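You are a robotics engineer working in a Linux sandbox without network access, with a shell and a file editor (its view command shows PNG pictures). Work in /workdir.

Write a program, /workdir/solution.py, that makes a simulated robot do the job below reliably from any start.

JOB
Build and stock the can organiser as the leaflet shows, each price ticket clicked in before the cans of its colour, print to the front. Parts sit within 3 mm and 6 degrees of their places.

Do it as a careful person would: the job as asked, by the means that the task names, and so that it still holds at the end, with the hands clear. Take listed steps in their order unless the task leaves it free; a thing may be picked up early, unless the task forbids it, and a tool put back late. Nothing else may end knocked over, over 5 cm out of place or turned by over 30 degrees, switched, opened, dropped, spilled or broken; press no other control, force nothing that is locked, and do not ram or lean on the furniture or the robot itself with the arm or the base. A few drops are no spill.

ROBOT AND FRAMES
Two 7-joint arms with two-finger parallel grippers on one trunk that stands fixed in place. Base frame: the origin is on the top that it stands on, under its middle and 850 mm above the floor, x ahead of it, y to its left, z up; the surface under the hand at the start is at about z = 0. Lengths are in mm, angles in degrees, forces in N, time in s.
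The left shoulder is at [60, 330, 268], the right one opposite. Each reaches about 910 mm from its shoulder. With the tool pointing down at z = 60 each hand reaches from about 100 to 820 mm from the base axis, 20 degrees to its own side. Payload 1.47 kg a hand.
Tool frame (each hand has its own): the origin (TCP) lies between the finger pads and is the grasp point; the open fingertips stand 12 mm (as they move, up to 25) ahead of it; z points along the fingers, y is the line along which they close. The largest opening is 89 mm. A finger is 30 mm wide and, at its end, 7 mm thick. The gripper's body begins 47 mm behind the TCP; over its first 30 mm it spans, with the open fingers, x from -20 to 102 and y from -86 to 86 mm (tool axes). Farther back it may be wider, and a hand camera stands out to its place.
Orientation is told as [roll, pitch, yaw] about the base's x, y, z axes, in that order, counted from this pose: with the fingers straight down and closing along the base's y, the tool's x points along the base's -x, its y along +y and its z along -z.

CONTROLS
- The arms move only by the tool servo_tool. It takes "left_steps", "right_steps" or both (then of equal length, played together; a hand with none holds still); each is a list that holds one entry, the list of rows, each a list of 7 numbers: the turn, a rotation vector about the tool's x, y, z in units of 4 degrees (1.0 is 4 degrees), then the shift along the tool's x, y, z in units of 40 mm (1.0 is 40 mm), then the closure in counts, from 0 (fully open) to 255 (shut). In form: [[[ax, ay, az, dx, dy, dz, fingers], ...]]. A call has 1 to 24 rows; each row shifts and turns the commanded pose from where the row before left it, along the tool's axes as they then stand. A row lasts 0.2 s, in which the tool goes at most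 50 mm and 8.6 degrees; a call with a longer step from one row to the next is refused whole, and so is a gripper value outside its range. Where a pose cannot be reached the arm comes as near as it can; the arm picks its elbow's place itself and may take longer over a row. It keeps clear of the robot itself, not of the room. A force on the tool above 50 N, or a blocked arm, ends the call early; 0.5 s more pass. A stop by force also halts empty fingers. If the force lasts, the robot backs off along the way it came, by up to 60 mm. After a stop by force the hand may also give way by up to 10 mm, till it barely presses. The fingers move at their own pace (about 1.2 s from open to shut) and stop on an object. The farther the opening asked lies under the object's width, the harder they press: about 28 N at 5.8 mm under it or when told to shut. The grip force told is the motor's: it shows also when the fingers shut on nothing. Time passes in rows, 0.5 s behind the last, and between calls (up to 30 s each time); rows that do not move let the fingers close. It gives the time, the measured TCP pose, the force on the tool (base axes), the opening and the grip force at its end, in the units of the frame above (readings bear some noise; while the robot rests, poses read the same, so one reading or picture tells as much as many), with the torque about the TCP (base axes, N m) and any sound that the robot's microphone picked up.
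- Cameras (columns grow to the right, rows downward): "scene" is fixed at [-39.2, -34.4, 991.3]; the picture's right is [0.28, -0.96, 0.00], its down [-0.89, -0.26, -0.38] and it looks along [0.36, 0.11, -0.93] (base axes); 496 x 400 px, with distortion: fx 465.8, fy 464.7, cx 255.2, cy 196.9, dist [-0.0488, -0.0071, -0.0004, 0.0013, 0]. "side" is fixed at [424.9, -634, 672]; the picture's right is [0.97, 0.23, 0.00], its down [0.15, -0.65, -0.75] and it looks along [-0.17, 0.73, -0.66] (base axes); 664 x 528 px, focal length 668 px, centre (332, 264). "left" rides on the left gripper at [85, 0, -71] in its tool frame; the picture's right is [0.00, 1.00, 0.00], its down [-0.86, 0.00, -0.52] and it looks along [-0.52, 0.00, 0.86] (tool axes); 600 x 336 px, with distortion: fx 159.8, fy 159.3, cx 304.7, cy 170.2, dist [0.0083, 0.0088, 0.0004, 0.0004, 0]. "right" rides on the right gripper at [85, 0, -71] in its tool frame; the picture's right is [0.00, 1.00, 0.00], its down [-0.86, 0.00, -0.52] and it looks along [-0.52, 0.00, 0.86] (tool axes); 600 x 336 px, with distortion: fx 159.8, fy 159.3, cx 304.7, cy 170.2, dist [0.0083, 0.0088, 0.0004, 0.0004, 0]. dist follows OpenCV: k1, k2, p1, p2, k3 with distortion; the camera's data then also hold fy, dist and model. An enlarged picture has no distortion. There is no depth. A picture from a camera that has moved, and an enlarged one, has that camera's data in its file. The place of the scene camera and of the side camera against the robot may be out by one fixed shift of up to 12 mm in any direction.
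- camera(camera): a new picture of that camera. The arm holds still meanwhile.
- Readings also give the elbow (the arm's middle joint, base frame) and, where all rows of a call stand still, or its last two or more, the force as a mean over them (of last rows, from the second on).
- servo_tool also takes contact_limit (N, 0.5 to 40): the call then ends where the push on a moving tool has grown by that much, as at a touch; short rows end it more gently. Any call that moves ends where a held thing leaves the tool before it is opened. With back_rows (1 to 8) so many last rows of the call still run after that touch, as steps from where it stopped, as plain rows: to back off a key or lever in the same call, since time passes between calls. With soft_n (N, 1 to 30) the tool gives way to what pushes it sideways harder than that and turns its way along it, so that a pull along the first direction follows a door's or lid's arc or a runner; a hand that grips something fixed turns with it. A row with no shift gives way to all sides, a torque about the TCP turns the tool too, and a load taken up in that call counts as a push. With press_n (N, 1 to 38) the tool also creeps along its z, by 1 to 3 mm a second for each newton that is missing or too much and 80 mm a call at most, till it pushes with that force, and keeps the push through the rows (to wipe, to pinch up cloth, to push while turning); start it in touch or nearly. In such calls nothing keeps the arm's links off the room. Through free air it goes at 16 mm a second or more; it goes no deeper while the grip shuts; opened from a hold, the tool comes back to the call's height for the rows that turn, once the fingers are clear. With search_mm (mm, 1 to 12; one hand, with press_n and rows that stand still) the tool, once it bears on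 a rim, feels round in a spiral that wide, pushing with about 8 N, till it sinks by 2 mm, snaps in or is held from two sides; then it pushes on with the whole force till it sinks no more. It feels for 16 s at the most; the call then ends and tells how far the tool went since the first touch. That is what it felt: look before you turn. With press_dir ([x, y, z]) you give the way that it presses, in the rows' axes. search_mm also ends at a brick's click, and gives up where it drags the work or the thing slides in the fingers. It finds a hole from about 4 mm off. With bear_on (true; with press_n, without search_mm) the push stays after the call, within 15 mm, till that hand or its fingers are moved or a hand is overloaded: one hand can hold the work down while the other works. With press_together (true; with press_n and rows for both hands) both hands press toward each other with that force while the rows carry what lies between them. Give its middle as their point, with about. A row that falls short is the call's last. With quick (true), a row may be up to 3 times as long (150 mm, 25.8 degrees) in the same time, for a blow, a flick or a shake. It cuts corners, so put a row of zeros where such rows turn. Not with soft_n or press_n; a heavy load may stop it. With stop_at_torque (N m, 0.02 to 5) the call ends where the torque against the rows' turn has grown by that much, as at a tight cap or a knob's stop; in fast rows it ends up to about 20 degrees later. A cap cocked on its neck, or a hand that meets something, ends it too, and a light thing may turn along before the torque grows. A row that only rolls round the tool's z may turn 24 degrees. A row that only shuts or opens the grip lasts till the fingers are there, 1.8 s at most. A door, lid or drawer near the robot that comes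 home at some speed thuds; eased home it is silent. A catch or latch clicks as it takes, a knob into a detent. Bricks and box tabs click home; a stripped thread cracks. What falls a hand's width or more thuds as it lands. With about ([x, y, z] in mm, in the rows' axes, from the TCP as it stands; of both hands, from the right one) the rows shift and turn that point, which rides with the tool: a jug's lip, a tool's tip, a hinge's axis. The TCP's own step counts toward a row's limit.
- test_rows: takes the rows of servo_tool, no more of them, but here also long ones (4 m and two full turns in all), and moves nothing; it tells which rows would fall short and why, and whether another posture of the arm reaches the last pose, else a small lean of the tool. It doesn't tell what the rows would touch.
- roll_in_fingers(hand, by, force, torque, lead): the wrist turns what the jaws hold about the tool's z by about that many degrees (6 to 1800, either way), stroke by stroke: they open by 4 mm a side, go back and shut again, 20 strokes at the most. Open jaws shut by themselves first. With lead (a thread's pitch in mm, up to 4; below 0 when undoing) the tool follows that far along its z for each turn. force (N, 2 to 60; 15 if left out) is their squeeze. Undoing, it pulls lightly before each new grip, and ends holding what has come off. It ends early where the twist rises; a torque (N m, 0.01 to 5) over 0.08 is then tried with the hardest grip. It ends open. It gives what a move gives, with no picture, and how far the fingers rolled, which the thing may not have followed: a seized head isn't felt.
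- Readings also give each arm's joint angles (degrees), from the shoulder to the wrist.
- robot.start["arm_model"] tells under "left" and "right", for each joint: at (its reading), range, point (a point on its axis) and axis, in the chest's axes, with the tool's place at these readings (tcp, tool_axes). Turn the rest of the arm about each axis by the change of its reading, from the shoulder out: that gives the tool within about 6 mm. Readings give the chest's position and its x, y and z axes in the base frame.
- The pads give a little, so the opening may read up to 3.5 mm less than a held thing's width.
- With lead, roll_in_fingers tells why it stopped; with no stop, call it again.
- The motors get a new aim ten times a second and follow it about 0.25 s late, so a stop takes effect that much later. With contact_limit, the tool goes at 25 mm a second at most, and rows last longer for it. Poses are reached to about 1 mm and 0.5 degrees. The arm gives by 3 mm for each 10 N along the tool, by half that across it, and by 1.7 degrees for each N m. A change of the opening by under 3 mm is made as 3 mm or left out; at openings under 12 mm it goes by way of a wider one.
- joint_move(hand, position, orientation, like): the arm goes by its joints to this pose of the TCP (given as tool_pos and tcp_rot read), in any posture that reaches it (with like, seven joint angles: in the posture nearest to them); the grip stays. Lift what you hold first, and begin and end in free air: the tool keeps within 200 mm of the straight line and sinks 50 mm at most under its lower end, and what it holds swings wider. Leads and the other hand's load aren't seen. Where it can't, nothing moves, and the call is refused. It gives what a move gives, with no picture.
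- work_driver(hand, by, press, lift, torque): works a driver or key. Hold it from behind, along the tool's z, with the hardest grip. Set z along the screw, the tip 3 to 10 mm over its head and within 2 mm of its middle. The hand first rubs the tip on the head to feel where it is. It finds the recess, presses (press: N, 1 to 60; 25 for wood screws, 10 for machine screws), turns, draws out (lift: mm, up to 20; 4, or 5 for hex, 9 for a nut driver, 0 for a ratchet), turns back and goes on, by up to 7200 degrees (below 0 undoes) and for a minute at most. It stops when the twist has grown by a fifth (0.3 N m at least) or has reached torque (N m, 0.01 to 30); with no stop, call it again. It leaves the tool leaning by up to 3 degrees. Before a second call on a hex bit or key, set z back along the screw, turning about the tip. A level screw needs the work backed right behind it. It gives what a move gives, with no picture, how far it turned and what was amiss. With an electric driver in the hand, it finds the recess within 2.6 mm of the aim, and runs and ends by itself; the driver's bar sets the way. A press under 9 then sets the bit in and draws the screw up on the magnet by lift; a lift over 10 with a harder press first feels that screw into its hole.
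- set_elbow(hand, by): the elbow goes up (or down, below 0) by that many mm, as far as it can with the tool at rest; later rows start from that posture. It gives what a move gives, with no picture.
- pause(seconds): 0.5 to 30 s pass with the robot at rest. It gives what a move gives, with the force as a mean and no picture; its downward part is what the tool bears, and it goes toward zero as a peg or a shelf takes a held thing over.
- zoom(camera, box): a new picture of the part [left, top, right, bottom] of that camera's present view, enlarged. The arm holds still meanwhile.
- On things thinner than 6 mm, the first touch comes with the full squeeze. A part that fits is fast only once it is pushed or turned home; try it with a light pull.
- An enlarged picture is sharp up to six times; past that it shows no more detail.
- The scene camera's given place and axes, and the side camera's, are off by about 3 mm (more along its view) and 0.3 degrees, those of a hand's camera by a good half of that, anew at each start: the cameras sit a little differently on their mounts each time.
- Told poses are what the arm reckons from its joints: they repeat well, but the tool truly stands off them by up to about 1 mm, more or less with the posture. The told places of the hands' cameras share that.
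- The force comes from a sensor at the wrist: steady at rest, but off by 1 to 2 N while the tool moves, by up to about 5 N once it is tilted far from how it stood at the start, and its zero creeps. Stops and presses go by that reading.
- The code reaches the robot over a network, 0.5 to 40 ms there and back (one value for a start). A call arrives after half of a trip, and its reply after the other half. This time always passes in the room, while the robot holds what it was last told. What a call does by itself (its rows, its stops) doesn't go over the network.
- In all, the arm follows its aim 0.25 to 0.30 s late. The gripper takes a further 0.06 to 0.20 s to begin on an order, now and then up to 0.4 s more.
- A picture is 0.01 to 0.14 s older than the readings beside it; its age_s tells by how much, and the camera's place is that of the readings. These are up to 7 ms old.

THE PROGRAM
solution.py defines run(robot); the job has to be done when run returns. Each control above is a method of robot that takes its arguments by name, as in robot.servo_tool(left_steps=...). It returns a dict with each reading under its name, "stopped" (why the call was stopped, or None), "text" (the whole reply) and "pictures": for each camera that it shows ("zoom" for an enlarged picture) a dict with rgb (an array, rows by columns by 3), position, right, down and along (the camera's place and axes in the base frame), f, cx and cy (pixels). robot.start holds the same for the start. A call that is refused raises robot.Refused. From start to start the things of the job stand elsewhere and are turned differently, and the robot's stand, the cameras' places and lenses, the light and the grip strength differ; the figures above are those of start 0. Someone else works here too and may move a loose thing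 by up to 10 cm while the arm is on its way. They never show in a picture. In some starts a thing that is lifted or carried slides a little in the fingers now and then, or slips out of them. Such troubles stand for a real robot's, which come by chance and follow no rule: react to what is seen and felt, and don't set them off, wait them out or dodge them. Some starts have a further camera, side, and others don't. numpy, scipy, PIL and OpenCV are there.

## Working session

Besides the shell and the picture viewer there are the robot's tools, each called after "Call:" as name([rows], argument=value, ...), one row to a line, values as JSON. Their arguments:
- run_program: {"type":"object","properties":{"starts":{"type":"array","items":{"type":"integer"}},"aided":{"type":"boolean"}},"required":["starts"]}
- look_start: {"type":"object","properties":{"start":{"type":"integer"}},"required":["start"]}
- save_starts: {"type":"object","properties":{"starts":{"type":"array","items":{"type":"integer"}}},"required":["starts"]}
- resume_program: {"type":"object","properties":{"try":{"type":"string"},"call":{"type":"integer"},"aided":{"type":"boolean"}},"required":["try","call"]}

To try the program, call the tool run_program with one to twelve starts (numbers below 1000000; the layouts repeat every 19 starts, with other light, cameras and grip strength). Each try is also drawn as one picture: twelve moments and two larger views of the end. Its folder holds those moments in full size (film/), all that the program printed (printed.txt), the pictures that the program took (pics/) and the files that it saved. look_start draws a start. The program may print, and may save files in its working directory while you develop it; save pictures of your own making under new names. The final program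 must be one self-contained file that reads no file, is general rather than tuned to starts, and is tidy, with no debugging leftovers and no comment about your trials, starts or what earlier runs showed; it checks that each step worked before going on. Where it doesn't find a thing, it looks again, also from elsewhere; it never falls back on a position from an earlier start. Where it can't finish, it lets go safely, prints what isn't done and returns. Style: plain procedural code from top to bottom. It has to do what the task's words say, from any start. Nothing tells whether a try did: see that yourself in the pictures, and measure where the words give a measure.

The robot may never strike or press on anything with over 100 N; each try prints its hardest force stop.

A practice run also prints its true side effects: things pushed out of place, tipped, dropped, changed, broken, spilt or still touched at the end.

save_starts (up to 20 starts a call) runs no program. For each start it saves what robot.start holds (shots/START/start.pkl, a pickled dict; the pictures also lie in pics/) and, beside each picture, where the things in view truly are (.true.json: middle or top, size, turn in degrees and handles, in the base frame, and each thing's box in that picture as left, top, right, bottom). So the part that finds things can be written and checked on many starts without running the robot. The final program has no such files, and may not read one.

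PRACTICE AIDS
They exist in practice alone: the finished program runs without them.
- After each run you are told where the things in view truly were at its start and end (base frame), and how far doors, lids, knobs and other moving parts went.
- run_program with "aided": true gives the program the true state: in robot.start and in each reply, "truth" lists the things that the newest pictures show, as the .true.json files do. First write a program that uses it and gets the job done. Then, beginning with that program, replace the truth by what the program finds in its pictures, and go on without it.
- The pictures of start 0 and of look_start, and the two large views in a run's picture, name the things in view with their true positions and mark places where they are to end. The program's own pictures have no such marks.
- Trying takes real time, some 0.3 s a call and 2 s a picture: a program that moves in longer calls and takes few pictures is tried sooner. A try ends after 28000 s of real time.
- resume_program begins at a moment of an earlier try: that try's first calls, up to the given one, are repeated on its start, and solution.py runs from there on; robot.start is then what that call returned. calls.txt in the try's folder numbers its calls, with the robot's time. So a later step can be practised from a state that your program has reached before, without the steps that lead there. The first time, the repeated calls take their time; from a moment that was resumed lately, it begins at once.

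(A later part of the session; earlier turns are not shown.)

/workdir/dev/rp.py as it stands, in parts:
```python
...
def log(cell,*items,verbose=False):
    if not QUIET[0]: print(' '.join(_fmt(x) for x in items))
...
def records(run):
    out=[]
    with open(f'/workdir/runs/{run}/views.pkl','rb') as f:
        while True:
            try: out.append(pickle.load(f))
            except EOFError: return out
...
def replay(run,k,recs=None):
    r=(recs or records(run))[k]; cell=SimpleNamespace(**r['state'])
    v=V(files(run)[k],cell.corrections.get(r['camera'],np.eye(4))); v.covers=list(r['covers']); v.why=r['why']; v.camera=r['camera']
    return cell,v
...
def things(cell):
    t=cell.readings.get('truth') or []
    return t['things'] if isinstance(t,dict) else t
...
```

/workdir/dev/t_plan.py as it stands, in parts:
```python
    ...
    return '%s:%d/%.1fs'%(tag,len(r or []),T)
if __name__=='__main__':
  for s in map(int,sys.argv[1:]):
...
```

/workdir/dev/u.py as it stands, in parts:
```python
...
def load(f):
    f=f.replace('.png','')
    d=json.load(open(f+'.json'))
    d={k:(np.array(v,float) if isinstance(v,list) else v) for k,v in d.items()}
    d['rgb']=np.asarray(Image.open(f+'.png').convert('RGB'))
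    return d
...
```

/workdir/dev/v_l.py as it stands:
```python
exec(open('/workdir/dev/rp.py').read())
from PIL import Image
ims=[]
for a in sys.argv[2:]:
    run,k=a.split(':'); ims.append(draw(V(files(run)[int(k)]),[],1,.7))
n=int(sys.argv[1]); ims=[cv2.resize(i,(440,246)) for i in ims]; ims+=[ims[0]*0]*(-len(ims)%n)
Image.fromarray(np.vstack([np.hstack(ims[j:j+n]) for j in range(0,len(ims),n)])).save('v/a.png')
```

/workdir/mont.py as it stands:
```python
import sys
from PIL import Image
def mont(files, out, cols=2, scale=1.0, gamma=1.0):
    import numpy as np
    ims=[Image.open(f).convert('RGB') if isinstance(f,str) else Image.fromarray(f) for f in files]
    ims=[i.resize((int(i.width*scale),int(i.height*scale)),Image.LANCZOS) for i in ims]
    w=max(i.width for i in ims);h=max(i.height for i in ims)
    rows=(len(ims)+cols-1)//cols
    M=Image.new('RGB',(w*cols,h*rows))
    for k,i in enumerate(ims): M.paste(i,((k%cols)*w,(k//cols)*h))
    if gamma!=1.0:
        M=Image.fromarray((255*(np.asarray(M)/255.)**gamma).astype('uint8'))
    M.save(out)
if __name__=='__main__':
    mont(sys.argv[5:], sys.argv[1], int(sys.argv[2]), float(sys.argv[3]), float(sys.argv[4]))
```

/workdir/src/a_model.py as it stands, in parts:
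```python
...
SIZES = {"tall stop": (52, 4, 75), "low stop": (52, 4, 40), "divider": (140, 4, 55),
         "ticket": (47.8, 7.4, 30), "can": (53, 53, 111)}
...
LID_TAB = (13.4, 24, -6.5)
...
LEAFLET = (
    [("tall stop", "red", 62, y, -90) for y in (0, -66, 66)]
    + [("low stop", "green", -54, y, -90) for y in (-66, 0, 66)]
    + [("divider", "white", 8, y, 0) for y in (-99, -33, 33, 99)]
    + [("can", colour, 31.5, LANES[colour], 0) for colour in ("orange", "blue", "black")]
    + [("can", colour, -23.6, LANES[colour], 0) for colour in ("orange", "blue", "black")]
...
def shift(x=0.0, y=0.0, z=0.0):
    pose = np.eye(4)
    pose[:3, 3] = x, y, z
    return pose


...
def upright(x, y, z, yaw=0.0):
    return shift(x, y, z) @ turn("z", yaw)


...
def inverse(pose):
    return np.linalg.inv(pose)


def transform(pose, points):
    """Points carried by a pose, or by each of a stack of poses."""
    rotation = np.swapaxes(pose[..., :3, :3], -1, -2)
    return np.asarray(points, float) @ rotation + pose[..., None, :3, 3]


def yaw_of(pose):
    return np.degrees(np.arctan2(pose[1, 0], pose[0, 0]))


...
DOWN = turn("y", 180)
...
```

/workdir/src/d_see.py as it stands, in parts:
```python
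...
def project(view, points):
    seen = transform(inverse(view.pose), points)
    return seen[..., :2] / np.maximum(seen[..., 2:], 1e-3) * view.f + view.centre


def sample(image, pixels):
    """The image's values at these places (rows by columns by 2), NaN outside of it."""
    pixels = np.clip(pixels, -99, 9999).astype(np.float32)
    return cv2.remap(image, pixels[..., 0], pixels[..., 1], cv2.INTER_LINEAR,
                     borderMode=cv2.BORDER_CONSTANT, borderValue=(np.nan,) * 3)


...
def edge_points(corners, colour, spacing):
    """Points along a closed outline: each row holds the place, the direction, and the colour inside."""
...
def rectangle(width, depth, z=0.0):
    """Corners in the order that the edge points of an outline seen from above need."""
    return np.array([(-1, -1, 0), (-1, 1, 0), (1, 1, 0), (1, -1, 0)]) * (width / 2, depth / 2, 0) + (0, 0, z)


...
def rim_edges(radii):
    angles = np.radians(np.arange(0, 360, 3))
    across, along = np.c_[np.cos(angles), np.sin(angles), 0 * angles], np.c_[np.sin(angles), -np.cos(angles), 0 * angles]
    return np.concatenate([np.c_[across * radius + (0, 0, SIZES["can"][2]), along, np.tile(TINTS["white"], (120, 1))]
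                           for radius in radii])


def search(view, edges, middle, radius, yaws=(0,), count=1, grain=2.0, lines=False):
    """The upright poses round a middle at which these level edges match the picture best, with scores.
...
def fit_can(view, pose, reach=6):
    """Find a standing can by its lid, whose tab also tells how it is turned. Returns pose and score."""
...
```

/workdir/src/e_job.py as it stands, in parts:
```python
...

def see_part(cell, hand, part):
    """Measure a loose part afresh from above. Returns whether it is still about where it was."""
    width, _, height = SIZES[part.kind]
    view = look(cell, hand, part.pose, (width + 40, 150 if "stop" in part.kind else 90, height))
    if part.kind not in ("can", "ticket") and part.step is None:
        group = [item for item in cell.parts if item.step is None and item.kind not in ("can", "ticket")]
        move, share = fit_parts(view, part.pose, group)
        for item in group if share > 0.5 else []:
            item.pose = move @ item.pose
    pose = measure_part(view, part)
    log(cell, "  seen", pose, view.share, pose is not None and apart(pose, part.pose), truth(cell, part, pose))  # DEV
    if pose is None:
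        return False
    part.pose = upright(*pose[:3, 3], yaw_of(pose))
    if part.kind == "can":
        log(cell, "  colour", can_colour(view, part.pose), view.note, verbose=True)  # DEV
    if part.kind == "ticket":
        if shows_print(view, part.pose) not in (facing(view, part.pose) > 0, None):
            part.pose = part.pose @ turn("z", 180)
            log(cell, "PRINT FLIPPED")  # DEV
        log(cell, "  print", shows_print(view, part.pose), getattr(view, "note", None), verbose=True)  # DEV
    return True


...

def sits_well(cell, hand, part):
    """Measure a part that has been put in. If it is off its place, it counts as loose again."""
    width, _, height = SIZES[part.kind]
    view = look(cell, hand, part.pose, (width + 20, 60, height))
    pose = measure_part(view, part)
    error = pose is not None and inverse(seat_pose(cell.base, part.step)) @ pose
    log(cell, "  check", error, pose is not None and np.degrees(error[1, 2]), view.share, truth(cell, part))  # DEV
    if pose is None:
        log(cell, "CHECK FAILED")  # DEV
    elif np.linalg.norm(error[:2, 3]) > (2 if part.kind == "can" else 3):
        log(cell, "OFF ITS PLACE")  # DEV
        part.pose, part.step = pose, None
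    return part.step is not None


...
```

```bash
cd /workdir && cat > dev/acc.py <<'E'
exec(open('/workdir/dev/rp.py').read())
for d in sorted(glob.glob(f'/workdir/runs/{sys.argv[1]}_*'),key=lambda d:int(d.split('start')[1])):
    R=records(os.path.basename(d)); E={}; base=None
    for k,r in enumerate(R):
        T=things(SimpleNamespace(**r['state']))
        for t in T:
            if 'base' in t['name']: base=upright(*t['centre'][:2],18,t['yaw']+90)
        if base is None: continue
        for step,(kind,col,x,y,yaw) in enumerate(LEAFLET):
            for t in T:
                if kind.split()[-1] in t['name']:
                    e=transform(inverse(base),[t['centre']])[0]-(x,y,(SIZES[kind][2]-(0 if kind=='can' else 10))/2)
                    if np.linalg.norm(e)<12: E[step]=(np.linalg.norm(e),e,t.get('tilt',0),len(R)-k)
    print(d[-7:],' '.join('%.1f'%E[s][0] if s in E else ' - ' for s in range(16)),'| cans u,v',' '.join('(%.1f %.1f)'%tuple(E[s][1][:2]) for s in range(10,16) if s in E))
print(things(SimpleNamespace(**R[-1]['state']))[0])
E
python3 dev/acc.py 022
```

```text
start58 0.6 0.6 2.6 0.5 0.3 0.5 0.8 0.8 0.9 0.6 2.9  -  2.9 2.5 1.0 0.7 | cans u,v (0.8 -2.8) (-0.8 -2.7) (-2.5 0.2) (0.2 -0.8) (-0.0 -0.5)
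start59 1.2 0.6 0.8 0.5 0.3 0.8 0.8 0.8 0.7 0.6 1.0  -  1.8 1.7 1.3 0.7 | cans u,v (-0.4 -0.8) (-1.1 1.3) (1.6 -0.5) (1.1 0.3) (-0.0 -0.5)
start60 1.2 0.9 0.6 0.7 1.0 0.3 0.8 1.0 1.3 1.6  -   -   -   -   -   -  | cans u,v 
start61 1.3 2.8 1.3 0.4 1.1 0.3 0.8 1.0 0.6 0.7 2.6  -  2.3 1.3 1.3 2.0 | cans u,v (1.4 -2.2) (0.8 -2.1) (-0.5 -1.2) (0.2 -1.2) (1.9 -0.2)
start62 1.0 0.8 0.9 0.7 0.5 0.4 0.7 0.6 0.8 0.8 0.9  -  2.0 1.7 1.2 1.7 | cans u,v (0.6 -0.4) (-0.6 -1.9) (-0.7 -1.5) (0.5 -0.9) (-1.6 -0.0)
start63 0.9 0.6 0.9 0.5 0.8 0.7 0.8 0.8 0.7 1.2 2.0  -  2.9 1.8 1.0 0.7 | cans u,v (0.7 -1.8) (1.2 -2.6) (-0.3 -1.7) (0.2 -0.8) (-0.1 0.5)
start64 0.6 0.7 0.7 0.9 1.1 0.6 0.8 1.0 0.7 0.6 0.9  -  0.7 1.9 1.9 0.6 | cans u,v (-0.5 -0.6) (-0.0 -0.6) (0.5 -1.8) (0.0 -1.9) (0.0 0.3)
start65 0.5 2.9 0.8 0.4 1.1 0.7 0.8 0.6 0.6 0.8 2.2  -  1.2 1.3 1.3 1.2 | cans u,v (0.4 -2.1) (-0.2 -1.1) (-0.5 -1.2) (0.2 -1.2) (-1.1 -0.1)
start67 0.6 0.8 1.5 1.0 1.4 1.6 0.6 0.7 0.7 1.4  -   -   -   -   -   -  | cans u,v 
start68 0.9 1.1 1.0 0.4 0.2 1.5 1.2 1.1 1.5 1.9 1.7  -  2.6 1.4 1.1 2.5 | cans u,v (1.6 -0.3) (1.2 -2.2) (0.6 -1.2) (-1.0 -0.4) (2.2 -1.0)
start71 0.5 0.5 1.3 1.1 0.9 1.5 0.9 1.2 0.8 1.2 0.9  -  1.0 2.1 0.7 3.5 | cans u,v (0.5 0.6) (-0.7 0.5) (-1.4 -1.4) (-0.2 -0.4) (-2.5 -2.4)
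start72 1.0 1.3 1.0 1.0 0.1 0.9 1.0 1.1 0.8 0.6 0.8  -  2.6 0.8 0.7 0.8 | cans u,v (-0.5 -0.5) (-0.6 -2.5) (-0.4 -0.4) (-0.2 -0.4) (-0.5 -0.4)
{'name': 'organiser base', 'centre': [357.0, 263.0, 9.0], 'size': [226.0, 190.0, 18.0], 'yaw': -91.0, 'tilt': 0, 'foot_top_z': [0.0, 18.0]}
```

```bash
cd /workdir && cat > dev/acc.py <<'E'
exec(open('/workdir/dev/rp.py').read())
import re
ALL=[]
for d in sorted([d for a in sys.argv[1].split(',') for d in glob.glob(f'/workdir/runs/{a}_*')],key=lambda d:int(d.split('start')[1])):
    R=records(os.path.basename(d)); W={}; H={}; base=None
    for k,r in enumerate(R):
        T=things(SimpleNamespace(**r['state']))
        for t in T:
            if 'base' in t['name']: base=upright(*t['centre'][:2],18,t['yaw']+90)
        if base is None: continue
        for step,(kind,col,x,y,yaw) in enumerate(LEAFLET):
            for t in T:
                if kind.split()[-1] in t['name']:
                    e=transform(inverse(base),[t['centre']])[0]-(x,y,(SIZES[kind][2]-(0 if kind=='can' else 10))/2)
                    if np.linalg.norm(e)<12: W[step]=(t['centre'][:2],t.get('tilt',0)); H.setdefault(step,t['centre'][:2])
    if 10 not in W: continue
    P=[s for s in range(10) if s in W and W[s][1]==0]
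    f=lambda p:np.r_[np.concatenate([transform(upright(p[0],p[1],0,p[2]),[(*LEAFLET[s][2:4],0)])[0,:2]-W[s][0] for s in P]),p[:2]-base[:2,3]]
    p=least_squares(f,[*base[:2,3],yaw_of(base)]).x; B=upright(p[0],p[1],18,p[2])
    chk={}; step=None
    for l in open(d+'/log.txt'):
        m=re.match(r' *\d+ #\d+ v\d+ (\d+) \w.* (left|right) lean (\S+)',l)
        if m: step=int(m.group(1)); hand=m.group(2); lean=m.group(3)
        m=re.search(r'v(\d+) +check <(\S+) (\S+) ',l)
        if m:
            b=R[int(m.group(1))]['state']['base']; st=R[int(m.group(1))]['state']
            eb=(inverse(B)@b@shift(*LEAFLET[step][2:4]))[:2,3]-LEAFLET[step][2:4]
            c=np.array([float(m.group(2)),float(m.group(3))])
            T=st['aim'][hand]; chk[step]=(c,eb,hand,lean,yaw_of(inverse(B)@T@DOWN))
    o=[]
    for s in range(10,16):
        if s in W and s in chk:
            e=transform(inverse(B),[(*W[s][0],0)])[0,:2]-LEAFLET[s][2:4]; c,eb,hand,lean,ty=chk[s]
            e0=transform(inverse(B),[(*H[s],0)])[0,:2]-LEAFLET[s][2:4]
            ALL.append([*e,*c,*eb,*(e-e0)])
            o.append('%d%s%s@%d true(%.1f %.1f) chk(%.1f %.1f) base(%.1f %.1f)'%(s,hand[0],'' if lean=='0' else lean,ty,*e,*c,*eb))
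    print(d[-7:],' | '.join(o) if len(sys.argv)>2 else ' '.join('%.1f'%np.hypot(*a[:2]) for a in ALL[-len(o):]))
A=np.array(ALL); print('mean',A.mean(0)); print('std ',A.std(0)); print('resid',(A[:,:2]-A[:,2:4]-A[:,4:6]).mean(0),(A[:,:2]-A[:,2:4]-A[:,4:6]).std(0)); print(np.sort(np.hypot(A[:,0],A[:,1]))[-12:])
E
python3 dev/acc.py 022 v
```

```text
start58 10r@-60 true(0.7 -2.7) chk(0.5 -0.9) base(-0.2 -0.7) | 12r@-118 true(-1.1 -2.7) chk(-0.7 -0.6) base(-0.1 -0.8) | 13r@-179 true(-2.5 0.1) chk(-1.0 1.0) base(-0.4 -0.5) | 14r@150 true(0.3 -0.9) chk(0.5 0.2) base(-0.3 -0.8) | 15r@-151 true(-0.2 -0.6) chk(1.3 0.4) base(-0.0 -0.7)
start59 10l@-119 true(-0.1 -0.6) chk(0.1 -0.7) base(-0.2 -0.1) | 12r@118 true(-1.0 1.5) chk(-0.8 -0.5) base(0.1 0.7) | 13r@30 true(1.8 -0.4) chk(0.8 -0.9) base(0.4 -0.0) | 14r@32 true(1.5 0.4) chk(0.1 -0.6) base(0.7 -0.1) | 15l@-149 true(0.1 -0.3) chk(0.5 0.1) base(-0.0 -0.3)
start61 10l@-90 true(1.2 -1.6) chk(1.5 0.8) base(0.4 -0.9) | 12l@-118 true(0.4 -1.5) chk(1.0 -0.4) base(0.7 -1.0) | 13l@-152 true(-0.7 -0.7) chk(0.8 0.1) base(0.3 -0.4) | 14l@149 true(0.2 -0.8) chk(0.5 -0.5) base(0.0 -0.4) | 15l@151 true(1.6 0.2) chk(1.5 -0.2) base(0.5 -0.3)
start62 10l@60 true(1.1 -0.3) chk(0.9 -0.3) base(0.5 0.1) | 12l@-120 true(-0.1 -1.8) chk(0.3 -1.7) base(0.4 -0.2) | 13l@-177 true(-0.2 -1.3) chk(0.5 -0.4) base(0.3 -0.2) | 14l@151 true(0.8 -0.8) chk(1.4 -0.2) base(0.5 -0.1) | 15l@149 true(-1.1 0.2) chk(-0.4 0.2) base(0.4 0.3)
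start63 10l@-90 true(0.5 -1.3) chk(0.4 0.5) base(0.1 0.1) | 12l@-120 true(0.8 -2.2) chk(0.7 -0.8) base(-0.1 -0.0) | 13l@-152 true(-0.6 -1.4) chk(0.1 -0.7) base(0.0 0.1) | 14l@149 true(0.1 -0.5) chk(0.8 -0.4) base(0.2 0.1) | 15l@150 true(-0.5 0.8) chk(0.2 0.4) base(0.4 0.5)
start64 10l@61 true(-0.1 -0.4) chk(-0.1 -0.8) base(-0.3 0.1) | 12l@60 true(0.2 -0.3) chk(-0.3 -0.6) base(-0.1 0.0) | 13l@-2 true(0.8 -1.7) chk(0.1 -0.9) base(-0.2 0.2) | 14l@-30 true(0.5 -1.8) chk(-0.1 0.0) base(-0.3 -0.3) | 15l@150 true(0.3 0.4) chk(0.8 -0.1) base(0.2 -0.0)
start65 10l@-65 true(0.6 -2.0) chk(0.9 0.1) base(0.6 -1.0) | 12l@-119 true(0.2 -0.9) chk(0.2 0.5) base(0.5 -0.4) | 13l@-178 true(-0.3 -0.8) chk(0.5 -0.5) base(0.6 -0.3) | 14l@149 true(0.1 -0.9) chk(1.3 -0.6) base(0.6 -0.3) | 15l@150 true(-0.7 0.3) chk(-0.5 -0.3) base(1.1 0.2)
start68 10l@61 true(1.0 0.3) chk(-0.4 -0.1) base(0.2 -0.2) | 12l@-118 true(0.1 -1.6) chk(-0.2 -0.2) base(0.2 0.0) | 13l@-151 true(0.1 -1.1) chk(0.7 -1.1) base(0.1 -0.7) | 14l@147 true(-1.0 -0.3) chk(0.3 -0.8) base(0.4 -0.1) | 15l@150 true(1.0 -0.9) chk(1.2 -1.1) base(0.5 -0.1)
start71 10l@58 true(0.6 0.6) chk(0.0 -0.5) base(0.0 0.5) | 12l@60 true(0.0 0.6) chk(-0.0 0.4) base(-0.3 -0.0) | 13l@178 true(-1.3 -0.9) chk(0.0 -1.5) base(-0.4 0.3) | 14l@147 true(-0.8 0.1) chk(-0.4 0.8) base(-0.1 0.7) | 15l@-150 true(-1.9 -1.9) chk(-0.8 -1.2) base(-0.3 0.0)
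start72 10l@-89 true(-0.3 0.1) chk(0.7 1.3) base(-0.3 0.5) | 12l@-120 true(-0.6 -1.8) chk(0.2 -0.4) base(-0.3 0.6) | 13l@-153 true(-0.2 0.1) chk(1.1 0.9) base(-0.3 0.2) | 14l@149 true(0.1 0.1) chk(1.1 -1.3) base(-0.7 0.4) | 15l@150 true(-0.5 0.1) chk(0.5 -0.2) base(-0.2 0.6)
mean [ 0.02 -0.68  0.37 -0.29  0.11 -0.09 -0.02 -0.02]
std  [0.84 0.93 0.63 0.65 0.38 0.43 0.14 0.14]
resid [-0.45 -0.3 ] [0.72 0.82]
[1.8  1.83 1.87 1.89 1.93 2.03 2.06 2.3  2.55 2.65 2.82 2.88]
```

```bash
cd /workdir && cat > dev/t_lid.py <<'E'
exec(open('/workdir/dev/rp.py').read())
from multiprocessing import Pool
def collect(d):
    run=os.path.basename(d); R=records(run); out=[]
    for k,r in enumerate(R):
        if r['why'] not in ('see_part','sits_well','confirm'): continue
        cell,v=replay(run,k,R)
        ray=v.pose[:3,2]; c=v.pose[:3,3]
        for t in things(cell):
            if 'can' not in t['name']: continue
            z=16 if t['centre'][2]<73 else 18
            top=np.array([*t['centre'][:2],z+111]); px=project(v,[top])[0]; h,w=v.image.shape[:2]
            if abs(px[0]-w/2)<w*.2 and abs(px[1]-h/2)<h*.33 and v.f/np.linalg.norm(top-c)>2:
                out.append((run,k,r['why'],r['camera'],top,t['yaw'])); break
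    return out
def fit(a):
    run,k,why,cam,top,yaw=a; cell,v=replay(run,k,RR[run])
    pose,s=fit_can(v,upright(*top[:2],top[2]-111),3)
    d=top-v.pose[:3,3]; u=d[:2]/np.linalg.norm(d[:2]); e=top[:2]-pose[:2,3]
    return [np.linalg.norm(d[:2])/-d[2],e@u,u[0]*e[1]-u[1]*e[0],s,np.cos(np.radians(yaw_of(pose))-np.arctan2(u[1],u[0])-np.pi/2)]
if __name__=='__main__':
    D=sorted(glob.glob('/workdir/runs/022_*')); RR={os.path.basename(d):records(os.path.basename(d)) for d in D}
    if not os.path.exists('v/lids.pkl'): pickle.dump(sum(map(collect,D),[]),open('v/lids.pkl','wb'))
    L=pickle.load(open('v/lids.pkl','rb'))
    with Pool(2) as p: A=np.array(p.map(fit,L))
    for why in ('confirm','see_part','sits_well'):
        m=np.array([l[2]==why for l in L])&(A[:,3]>.26)
        print(why,m.sum(),'tan',A[m,0].mean().round(2),A[m,0].std().round(2),'along',A[m,1].mean().round(2),A[m,1].std().round(2),'across',A[m,2].mean().round(2),A[m,2].std().round(2),'score',A[m,3].mean().round(2),A[m,3].min().round(2))
    m=A[:,3]>.26
    print(np.linalg.lstsq(np.c_[np.ones(m.sum()),A[m,0],A[m,4]],A[m,1],rcond=None)[0])
    for d in RR: 
        m=np.array([l[0]==d and l[2]!='confirm' for l in L])&(A[:,3]>.26)
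        if m.any(): print(d,A[m,1].mean().round(2),A[m,1].std().round(2),A[m,2].mean().round(2),A[m,2].std().round(2))
E
OMP_NUM_THREADS=1 python3 dev/t_lid.py; python3 dev/v_l.py 3 022_start58:66 022_start58:62 022_start63:63 >/dev/null
```

```text
confirm 79 tan 0.43 0.15 along 0.73 0.67 across -0.13 0.57 score 0.42 0.29
see_part 53 tan 0.44 0.01 along 0.85 0.51 across -0.07 0.65 score 0.43 0.3
sits_well 50 tan 0.44 0.03 along 0.95 0.53 across 0.05 0.65 score 0.44 0.34
[-0.68  3.33  0.33]
022_start58 0.94 0.5 -0.07 0.67
022_start59 0.67 0.46 0.05 0.59
022_start61 0.92 0.46 -0.36 0.46
022_start62 0.62 0.45 0.5 0.34
022_start63 1.15 0.49 0.43 0.53
022_start64 0.85 0.5 -0.53 0.36
022_start65 0.95 0.5 -0.27 0.82
022_start68 1.01 0.41 -0.1 0.53
022_start71 0.71 0.42 0.28 0.48
022_start72 1.19 0.69 -0.0 0.69
```

```bash
cd /workdir && cat > dev/v_lid.py <<'E'
exec(open('/workdir/dev/rp.py').read())
from PIL import Image
L=[l for l in pickle.load(open('v/lids.pkl','rb')) if l[2]!='confirm']; RR={}; ims=[]; gs=[]
for run,k,why,cam,top,yaw in L:
    RR.setdefault(run,None); RR[run]=RR[run] or records(run); cell,v=replay(run,k,RR[run])
    pose,s=fit_can(v,upright(*top[:2],top[2]-111),3)
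    d=top-v.pose[:3,3]; F=upright(*pose[:2,3],top[2],np.degrees(np.arctan2(d[1],d[0])))@shift(.9)
    g=np.arange(-30,30.01,.15); P=np.dstack([*np.meshgrid(g,-g),np.zeros((len(g),)*2)])
    im=sample(v.image,project(v,transform(F,P))); im=np.nan_to_num(im/np.nanmean(im[130:270,130:270])); ims.append(im)
    b=cv2.GaussianBlur(im.mean(2),(0,0),1.5); gs.append(np.hypot(cv2.Sobel(b,-1,1,0),cv2.Sobel(b,-1,0,1)))
out=[np.mean(ims,0)*170,np.dstack([np.mean(gs,0)]*3)*700]+[ims[i]*170 for i in (3,30,61,90)]
res=[]
for o in out:
    o=np.clip(o,0,255).astype('u1').copy()
    for r in (20,22,24,26.5):
        for a in np.radians(np.arange(0,360,15)): cv2.circle(o,(int(round(200+r/.15*np.cos(a))),int(round(200+r/.15*np.sin(a)))),1,(255,0,0),-1)
    res.append(o)
Image.fromarray(np.vstack([np.hstack(res[:3]),np.hstack(res[3:])])).save('v/a.png')
E
python3 dev/v_lid.py
```

```text
(no output)
```

View /workdir/v/a.png

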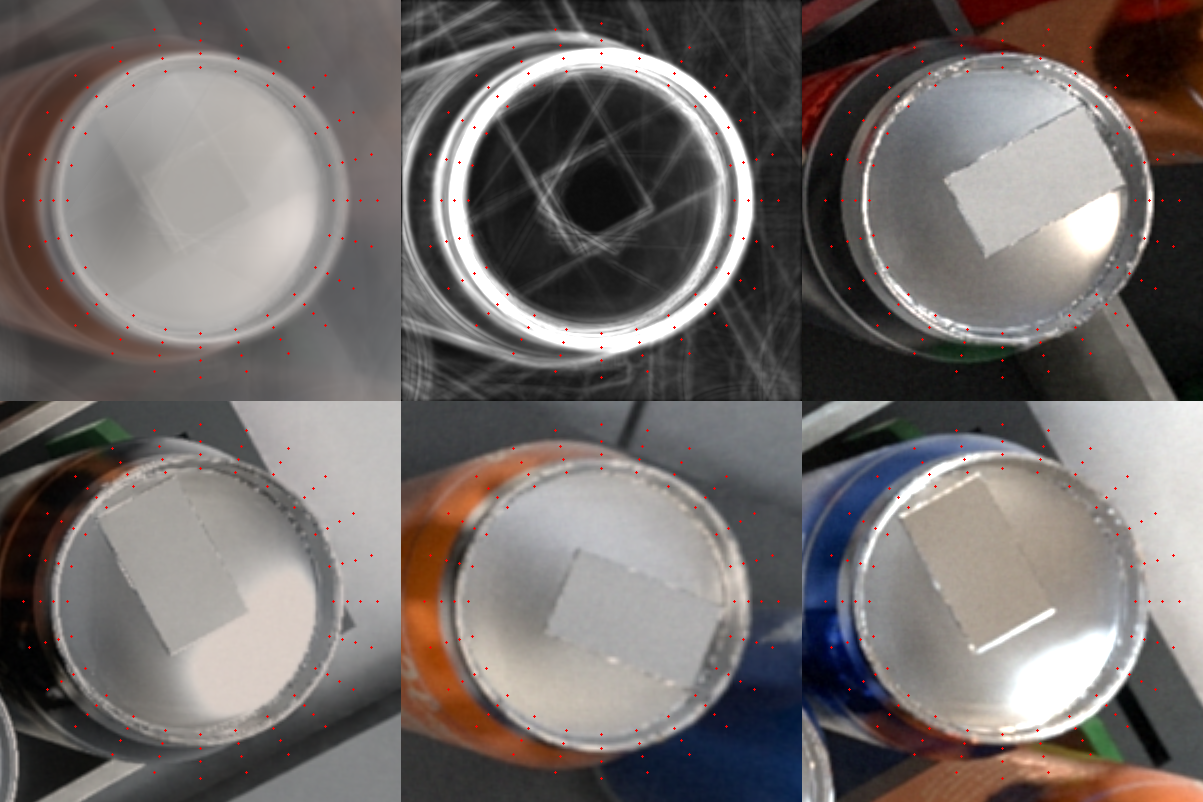

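```bash
cd /workdir && cat > dev/t_lid2.py <<'E'
exec(open('/workdir/dev/rp.py').read())
from multiprocessing import Pool
L=pickle.load(open('v/lids.pkl','rb')); RR={r:records(r) for r in {l[0] for l in L}}
VAR=[(19.6,22.1,0,1),(19.6,22.1,2.5,1),(20.4,22.3,2.5,1),(20.4,22.3,4,1),(20.8,22.3,3,1),(20.4,22.3,3,0),(21,22.7,3,0),(21.6,22.7,3,0)]
def fit(a):
    run,k,why,cam,top,yaw=a; cell,v=replay(run,k,RR[run]); out=[]
    p0,s=fit_can(v,upright(*top[:2],top[2]-111),3)
    for r0,r1,dz,w in VAR:
        rim=rim_edges(np.arange(r0,r1,.4)); tab=edge_points(rectangle(*LID_TAB[:2],111-dz)+(0,LID_TAB[2],0),'white',.1)
        pose,s=search(v,np.r_[rim,tab] if w else rim,p0[:3,3],2.4,yaw_of(p0)+np.arange(-2,3,2) if w else (0,),grain=.3,lines=True)[0]
        d=top-v.pose[:3,3]; u=d[:2]/np.linalg.norm(d[:2]); e=top[:2]-pose[:2,3]
        out.append([np.linalg.norm(d[:2])/-d[2],e@u,u[0]*e[1]-u[1]*e[0],s])
    return out
with Pool(2) as p: A=np.array(p.map(fit,L))
for j,var in enumerate(VAR):
    o=str(var)
    for c in (True,False):
        m=np.array([(l[2]=='confirm')==c for l in L]); B=A[m,j]
        o+=' | along %.2f %.2f across %.2f %.2f score %.2f min %.2f'%(B[:,1].mean(),B[:,1].std(),B[:,2].mean(),B[:,2].std(),B[:,3].mean(),B[:,3].min())
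    print(o,'slope %.1f'%np.polyfit(A[:,j,0],A[:,j,1],1)[0])
E
OMP_NUM_THREADS=1 python3 dev/t_lid2.py
```

```text
(19.6, 22.1, 0, 1) | along 0.72 0.67 across -0.13 0.57 score 0.42 min 0.29 | along 0.89 0.53 across -0.02 0.64 score 0.43 min 0.31 slope 2.9
(19.6, 22.1, 2.5, 1) | along -0.10 0.62 across -0.07 0.58 score 0.40 min 0.27 | along -0.08 0.52 across -0.01 0.64 score 0.43 min 0.32 slope 0.1
(20.4, 22.3, 2.5, 1) | along -0.23 0.51 across -0.05 0.51 score 0.43 min 0.29 | along -0.10 0.47 across -0.02 0.66 score 0.46 min 0.34 slope 0.5
(20.4, 22.3, 4, 1) | along -0.61 0.64 across -0.03 0.60 score 0.41 min 0.26 | along -0.62 0.47 across -0.06 0.61 score 0.45 min 0.34 slope -0.3
(20.8, 22.3, 3, 1) | along -0.34 0.55 across -0.05 0.56 score 0.43 min 0.28 | along -0.29 0.48 across -0.04 0.63 score 0.47 min 0.34 slope 0.6
(20.4, 22.3, 3, 0) | along 0.21 0.89 across 0.18 0.65 score 0.52 min 0.39 | along 0.39 1.08 across -0.13 0.65 score 0.52 min 0.42 slope 1.5
(21, 22.7, 3, 0) | along 0.33 0.56 across 0.15 0.48 score 0.56 min 0.41 | along 0.34 0.72 across -0.18 0.47 score 0.57 min 0.43 slope 0.8
(21.6, 22.7, 3, 0) | along 0.47 1.11 across 0.15 0.47 score 0.62 min 0.47 | along 0.29 0.91 across -0.18 0.44 score 0.64 min 0.46 slope 2.1
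```

```bash
cd /workdir && python3 - <<'E'
s=open('dev/t_lid2.py').read()
s=s.replace(s[s.index('VAR=['):s.index('def fit')],"VAR=[(20.4,22.3,2.3,(13.4,24,0,-6.5),.1),(21,22.7,2.3,(13.4,24,0,-6.5),.1),(21,22.7,2.3,(13.4,24,0,-6.5),.2),(21,22.7,2.3,(13,24,0,-6.5),.2),(21,22.7,2.3,(12.4,23,0,-6.5),.2),(21,22.7,2.3,(13,24,0,-7),.2),(20.6,22.7,2.3,(13,24,0,-7),.3)]\n")
s=s.replace("rectangle(*LID_TAB[:2],111-dz)+(0,LID_TAB[2],0),'white',.1)","rectangle(*w[:2],111-dz)+(*w[2:],0),'white',sp)").replace("for r0,r1,dz,w in","for r0,r1,dz,w,sp in")
s=s.replace("u[0]*e[1]-u[1]*e[0],s]","u[0]*e[1]-u[1]*e[0],s,*(e@pose[:2,:2])]")
s=s.replace("print(o,'slope","print(o,'own',A[:,j,4:].mean(0),'slope").replace("score %.2f min %.2f","s %.2f %.2f")
open('dev/t_lid2.py','w').write(s)
E
OMP_NUM_THREADS=1 python3 dev/t_lid2.py
```

```text
(20.4, 22.3, 2.3, (13.4, 24, 0, -6.5), 0.1) | along -0.15 0.51 across -0.06 0.53 s 0.43 0.29 | along -0.01 0.47 across -0.04 0.66 s 0.46 0.34 own [-0.09 -0.25] slope 0.6
(21, 22.7, 2.3, (13.4, 24, 0, -6.5), 0.1) | along -0.02 0.58 across -0.05 0.50 s 0.44 0.30 | along 0.03 0.49 across -0.09 0.61 s 0.48 0.37 own [-0.06 -0.26] slope -0.2
(21, 22.7, 2.3, (13.4, 24, 0, -6.5), 0.2) | along 0.10 0.53 across -0.02 0.47 s 0.47 0.33 | along 0.08 0.49 across -0.10 0.56 s 0.50 0.40 own [-0.05 -0.18] slope 0.3
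(21, 22.7, 2.3, (13, 24, 0, -6.5), 0.2) | along 0.06 0.56 across -0.00 0.46 s 0.47 0.33 | along 0.06 0.49 across -0.09 0.55 s 0.50 0.38 own [-0.07 -0.16] slope 0.9
(21, 22.7, 2.3, (12.4, 23, 0, -6.5), 0.2) | along 0.17 0.49 across 0.01 0.49 s 0.46 0.34 | along 0.19 0.51 across -0.11 0.58 s 0.48 0.35 own [-0.06 -0.11] slope 0.2
(21, 22.7, 2.3, (13, 24, 0, -7), 0.2) | along 0.17 0.53 across 0.01 0.54 s 0.46 0.32 | along 0.10 0.54 across -0.04 0.64 s 0.49 0.38 own [-0.06 -0.28] slope 0.5
(20.6, 22.7, 2.3, (13, 24, 0, -7), 0.3) | along 0.15 0.49 across 0.06 0.57 s 0.47 0.33 | along 0.17 0.50 across -0.08 0.59 s 0.49 0.38 own [-0.06 -0.16] slope 0.7
```

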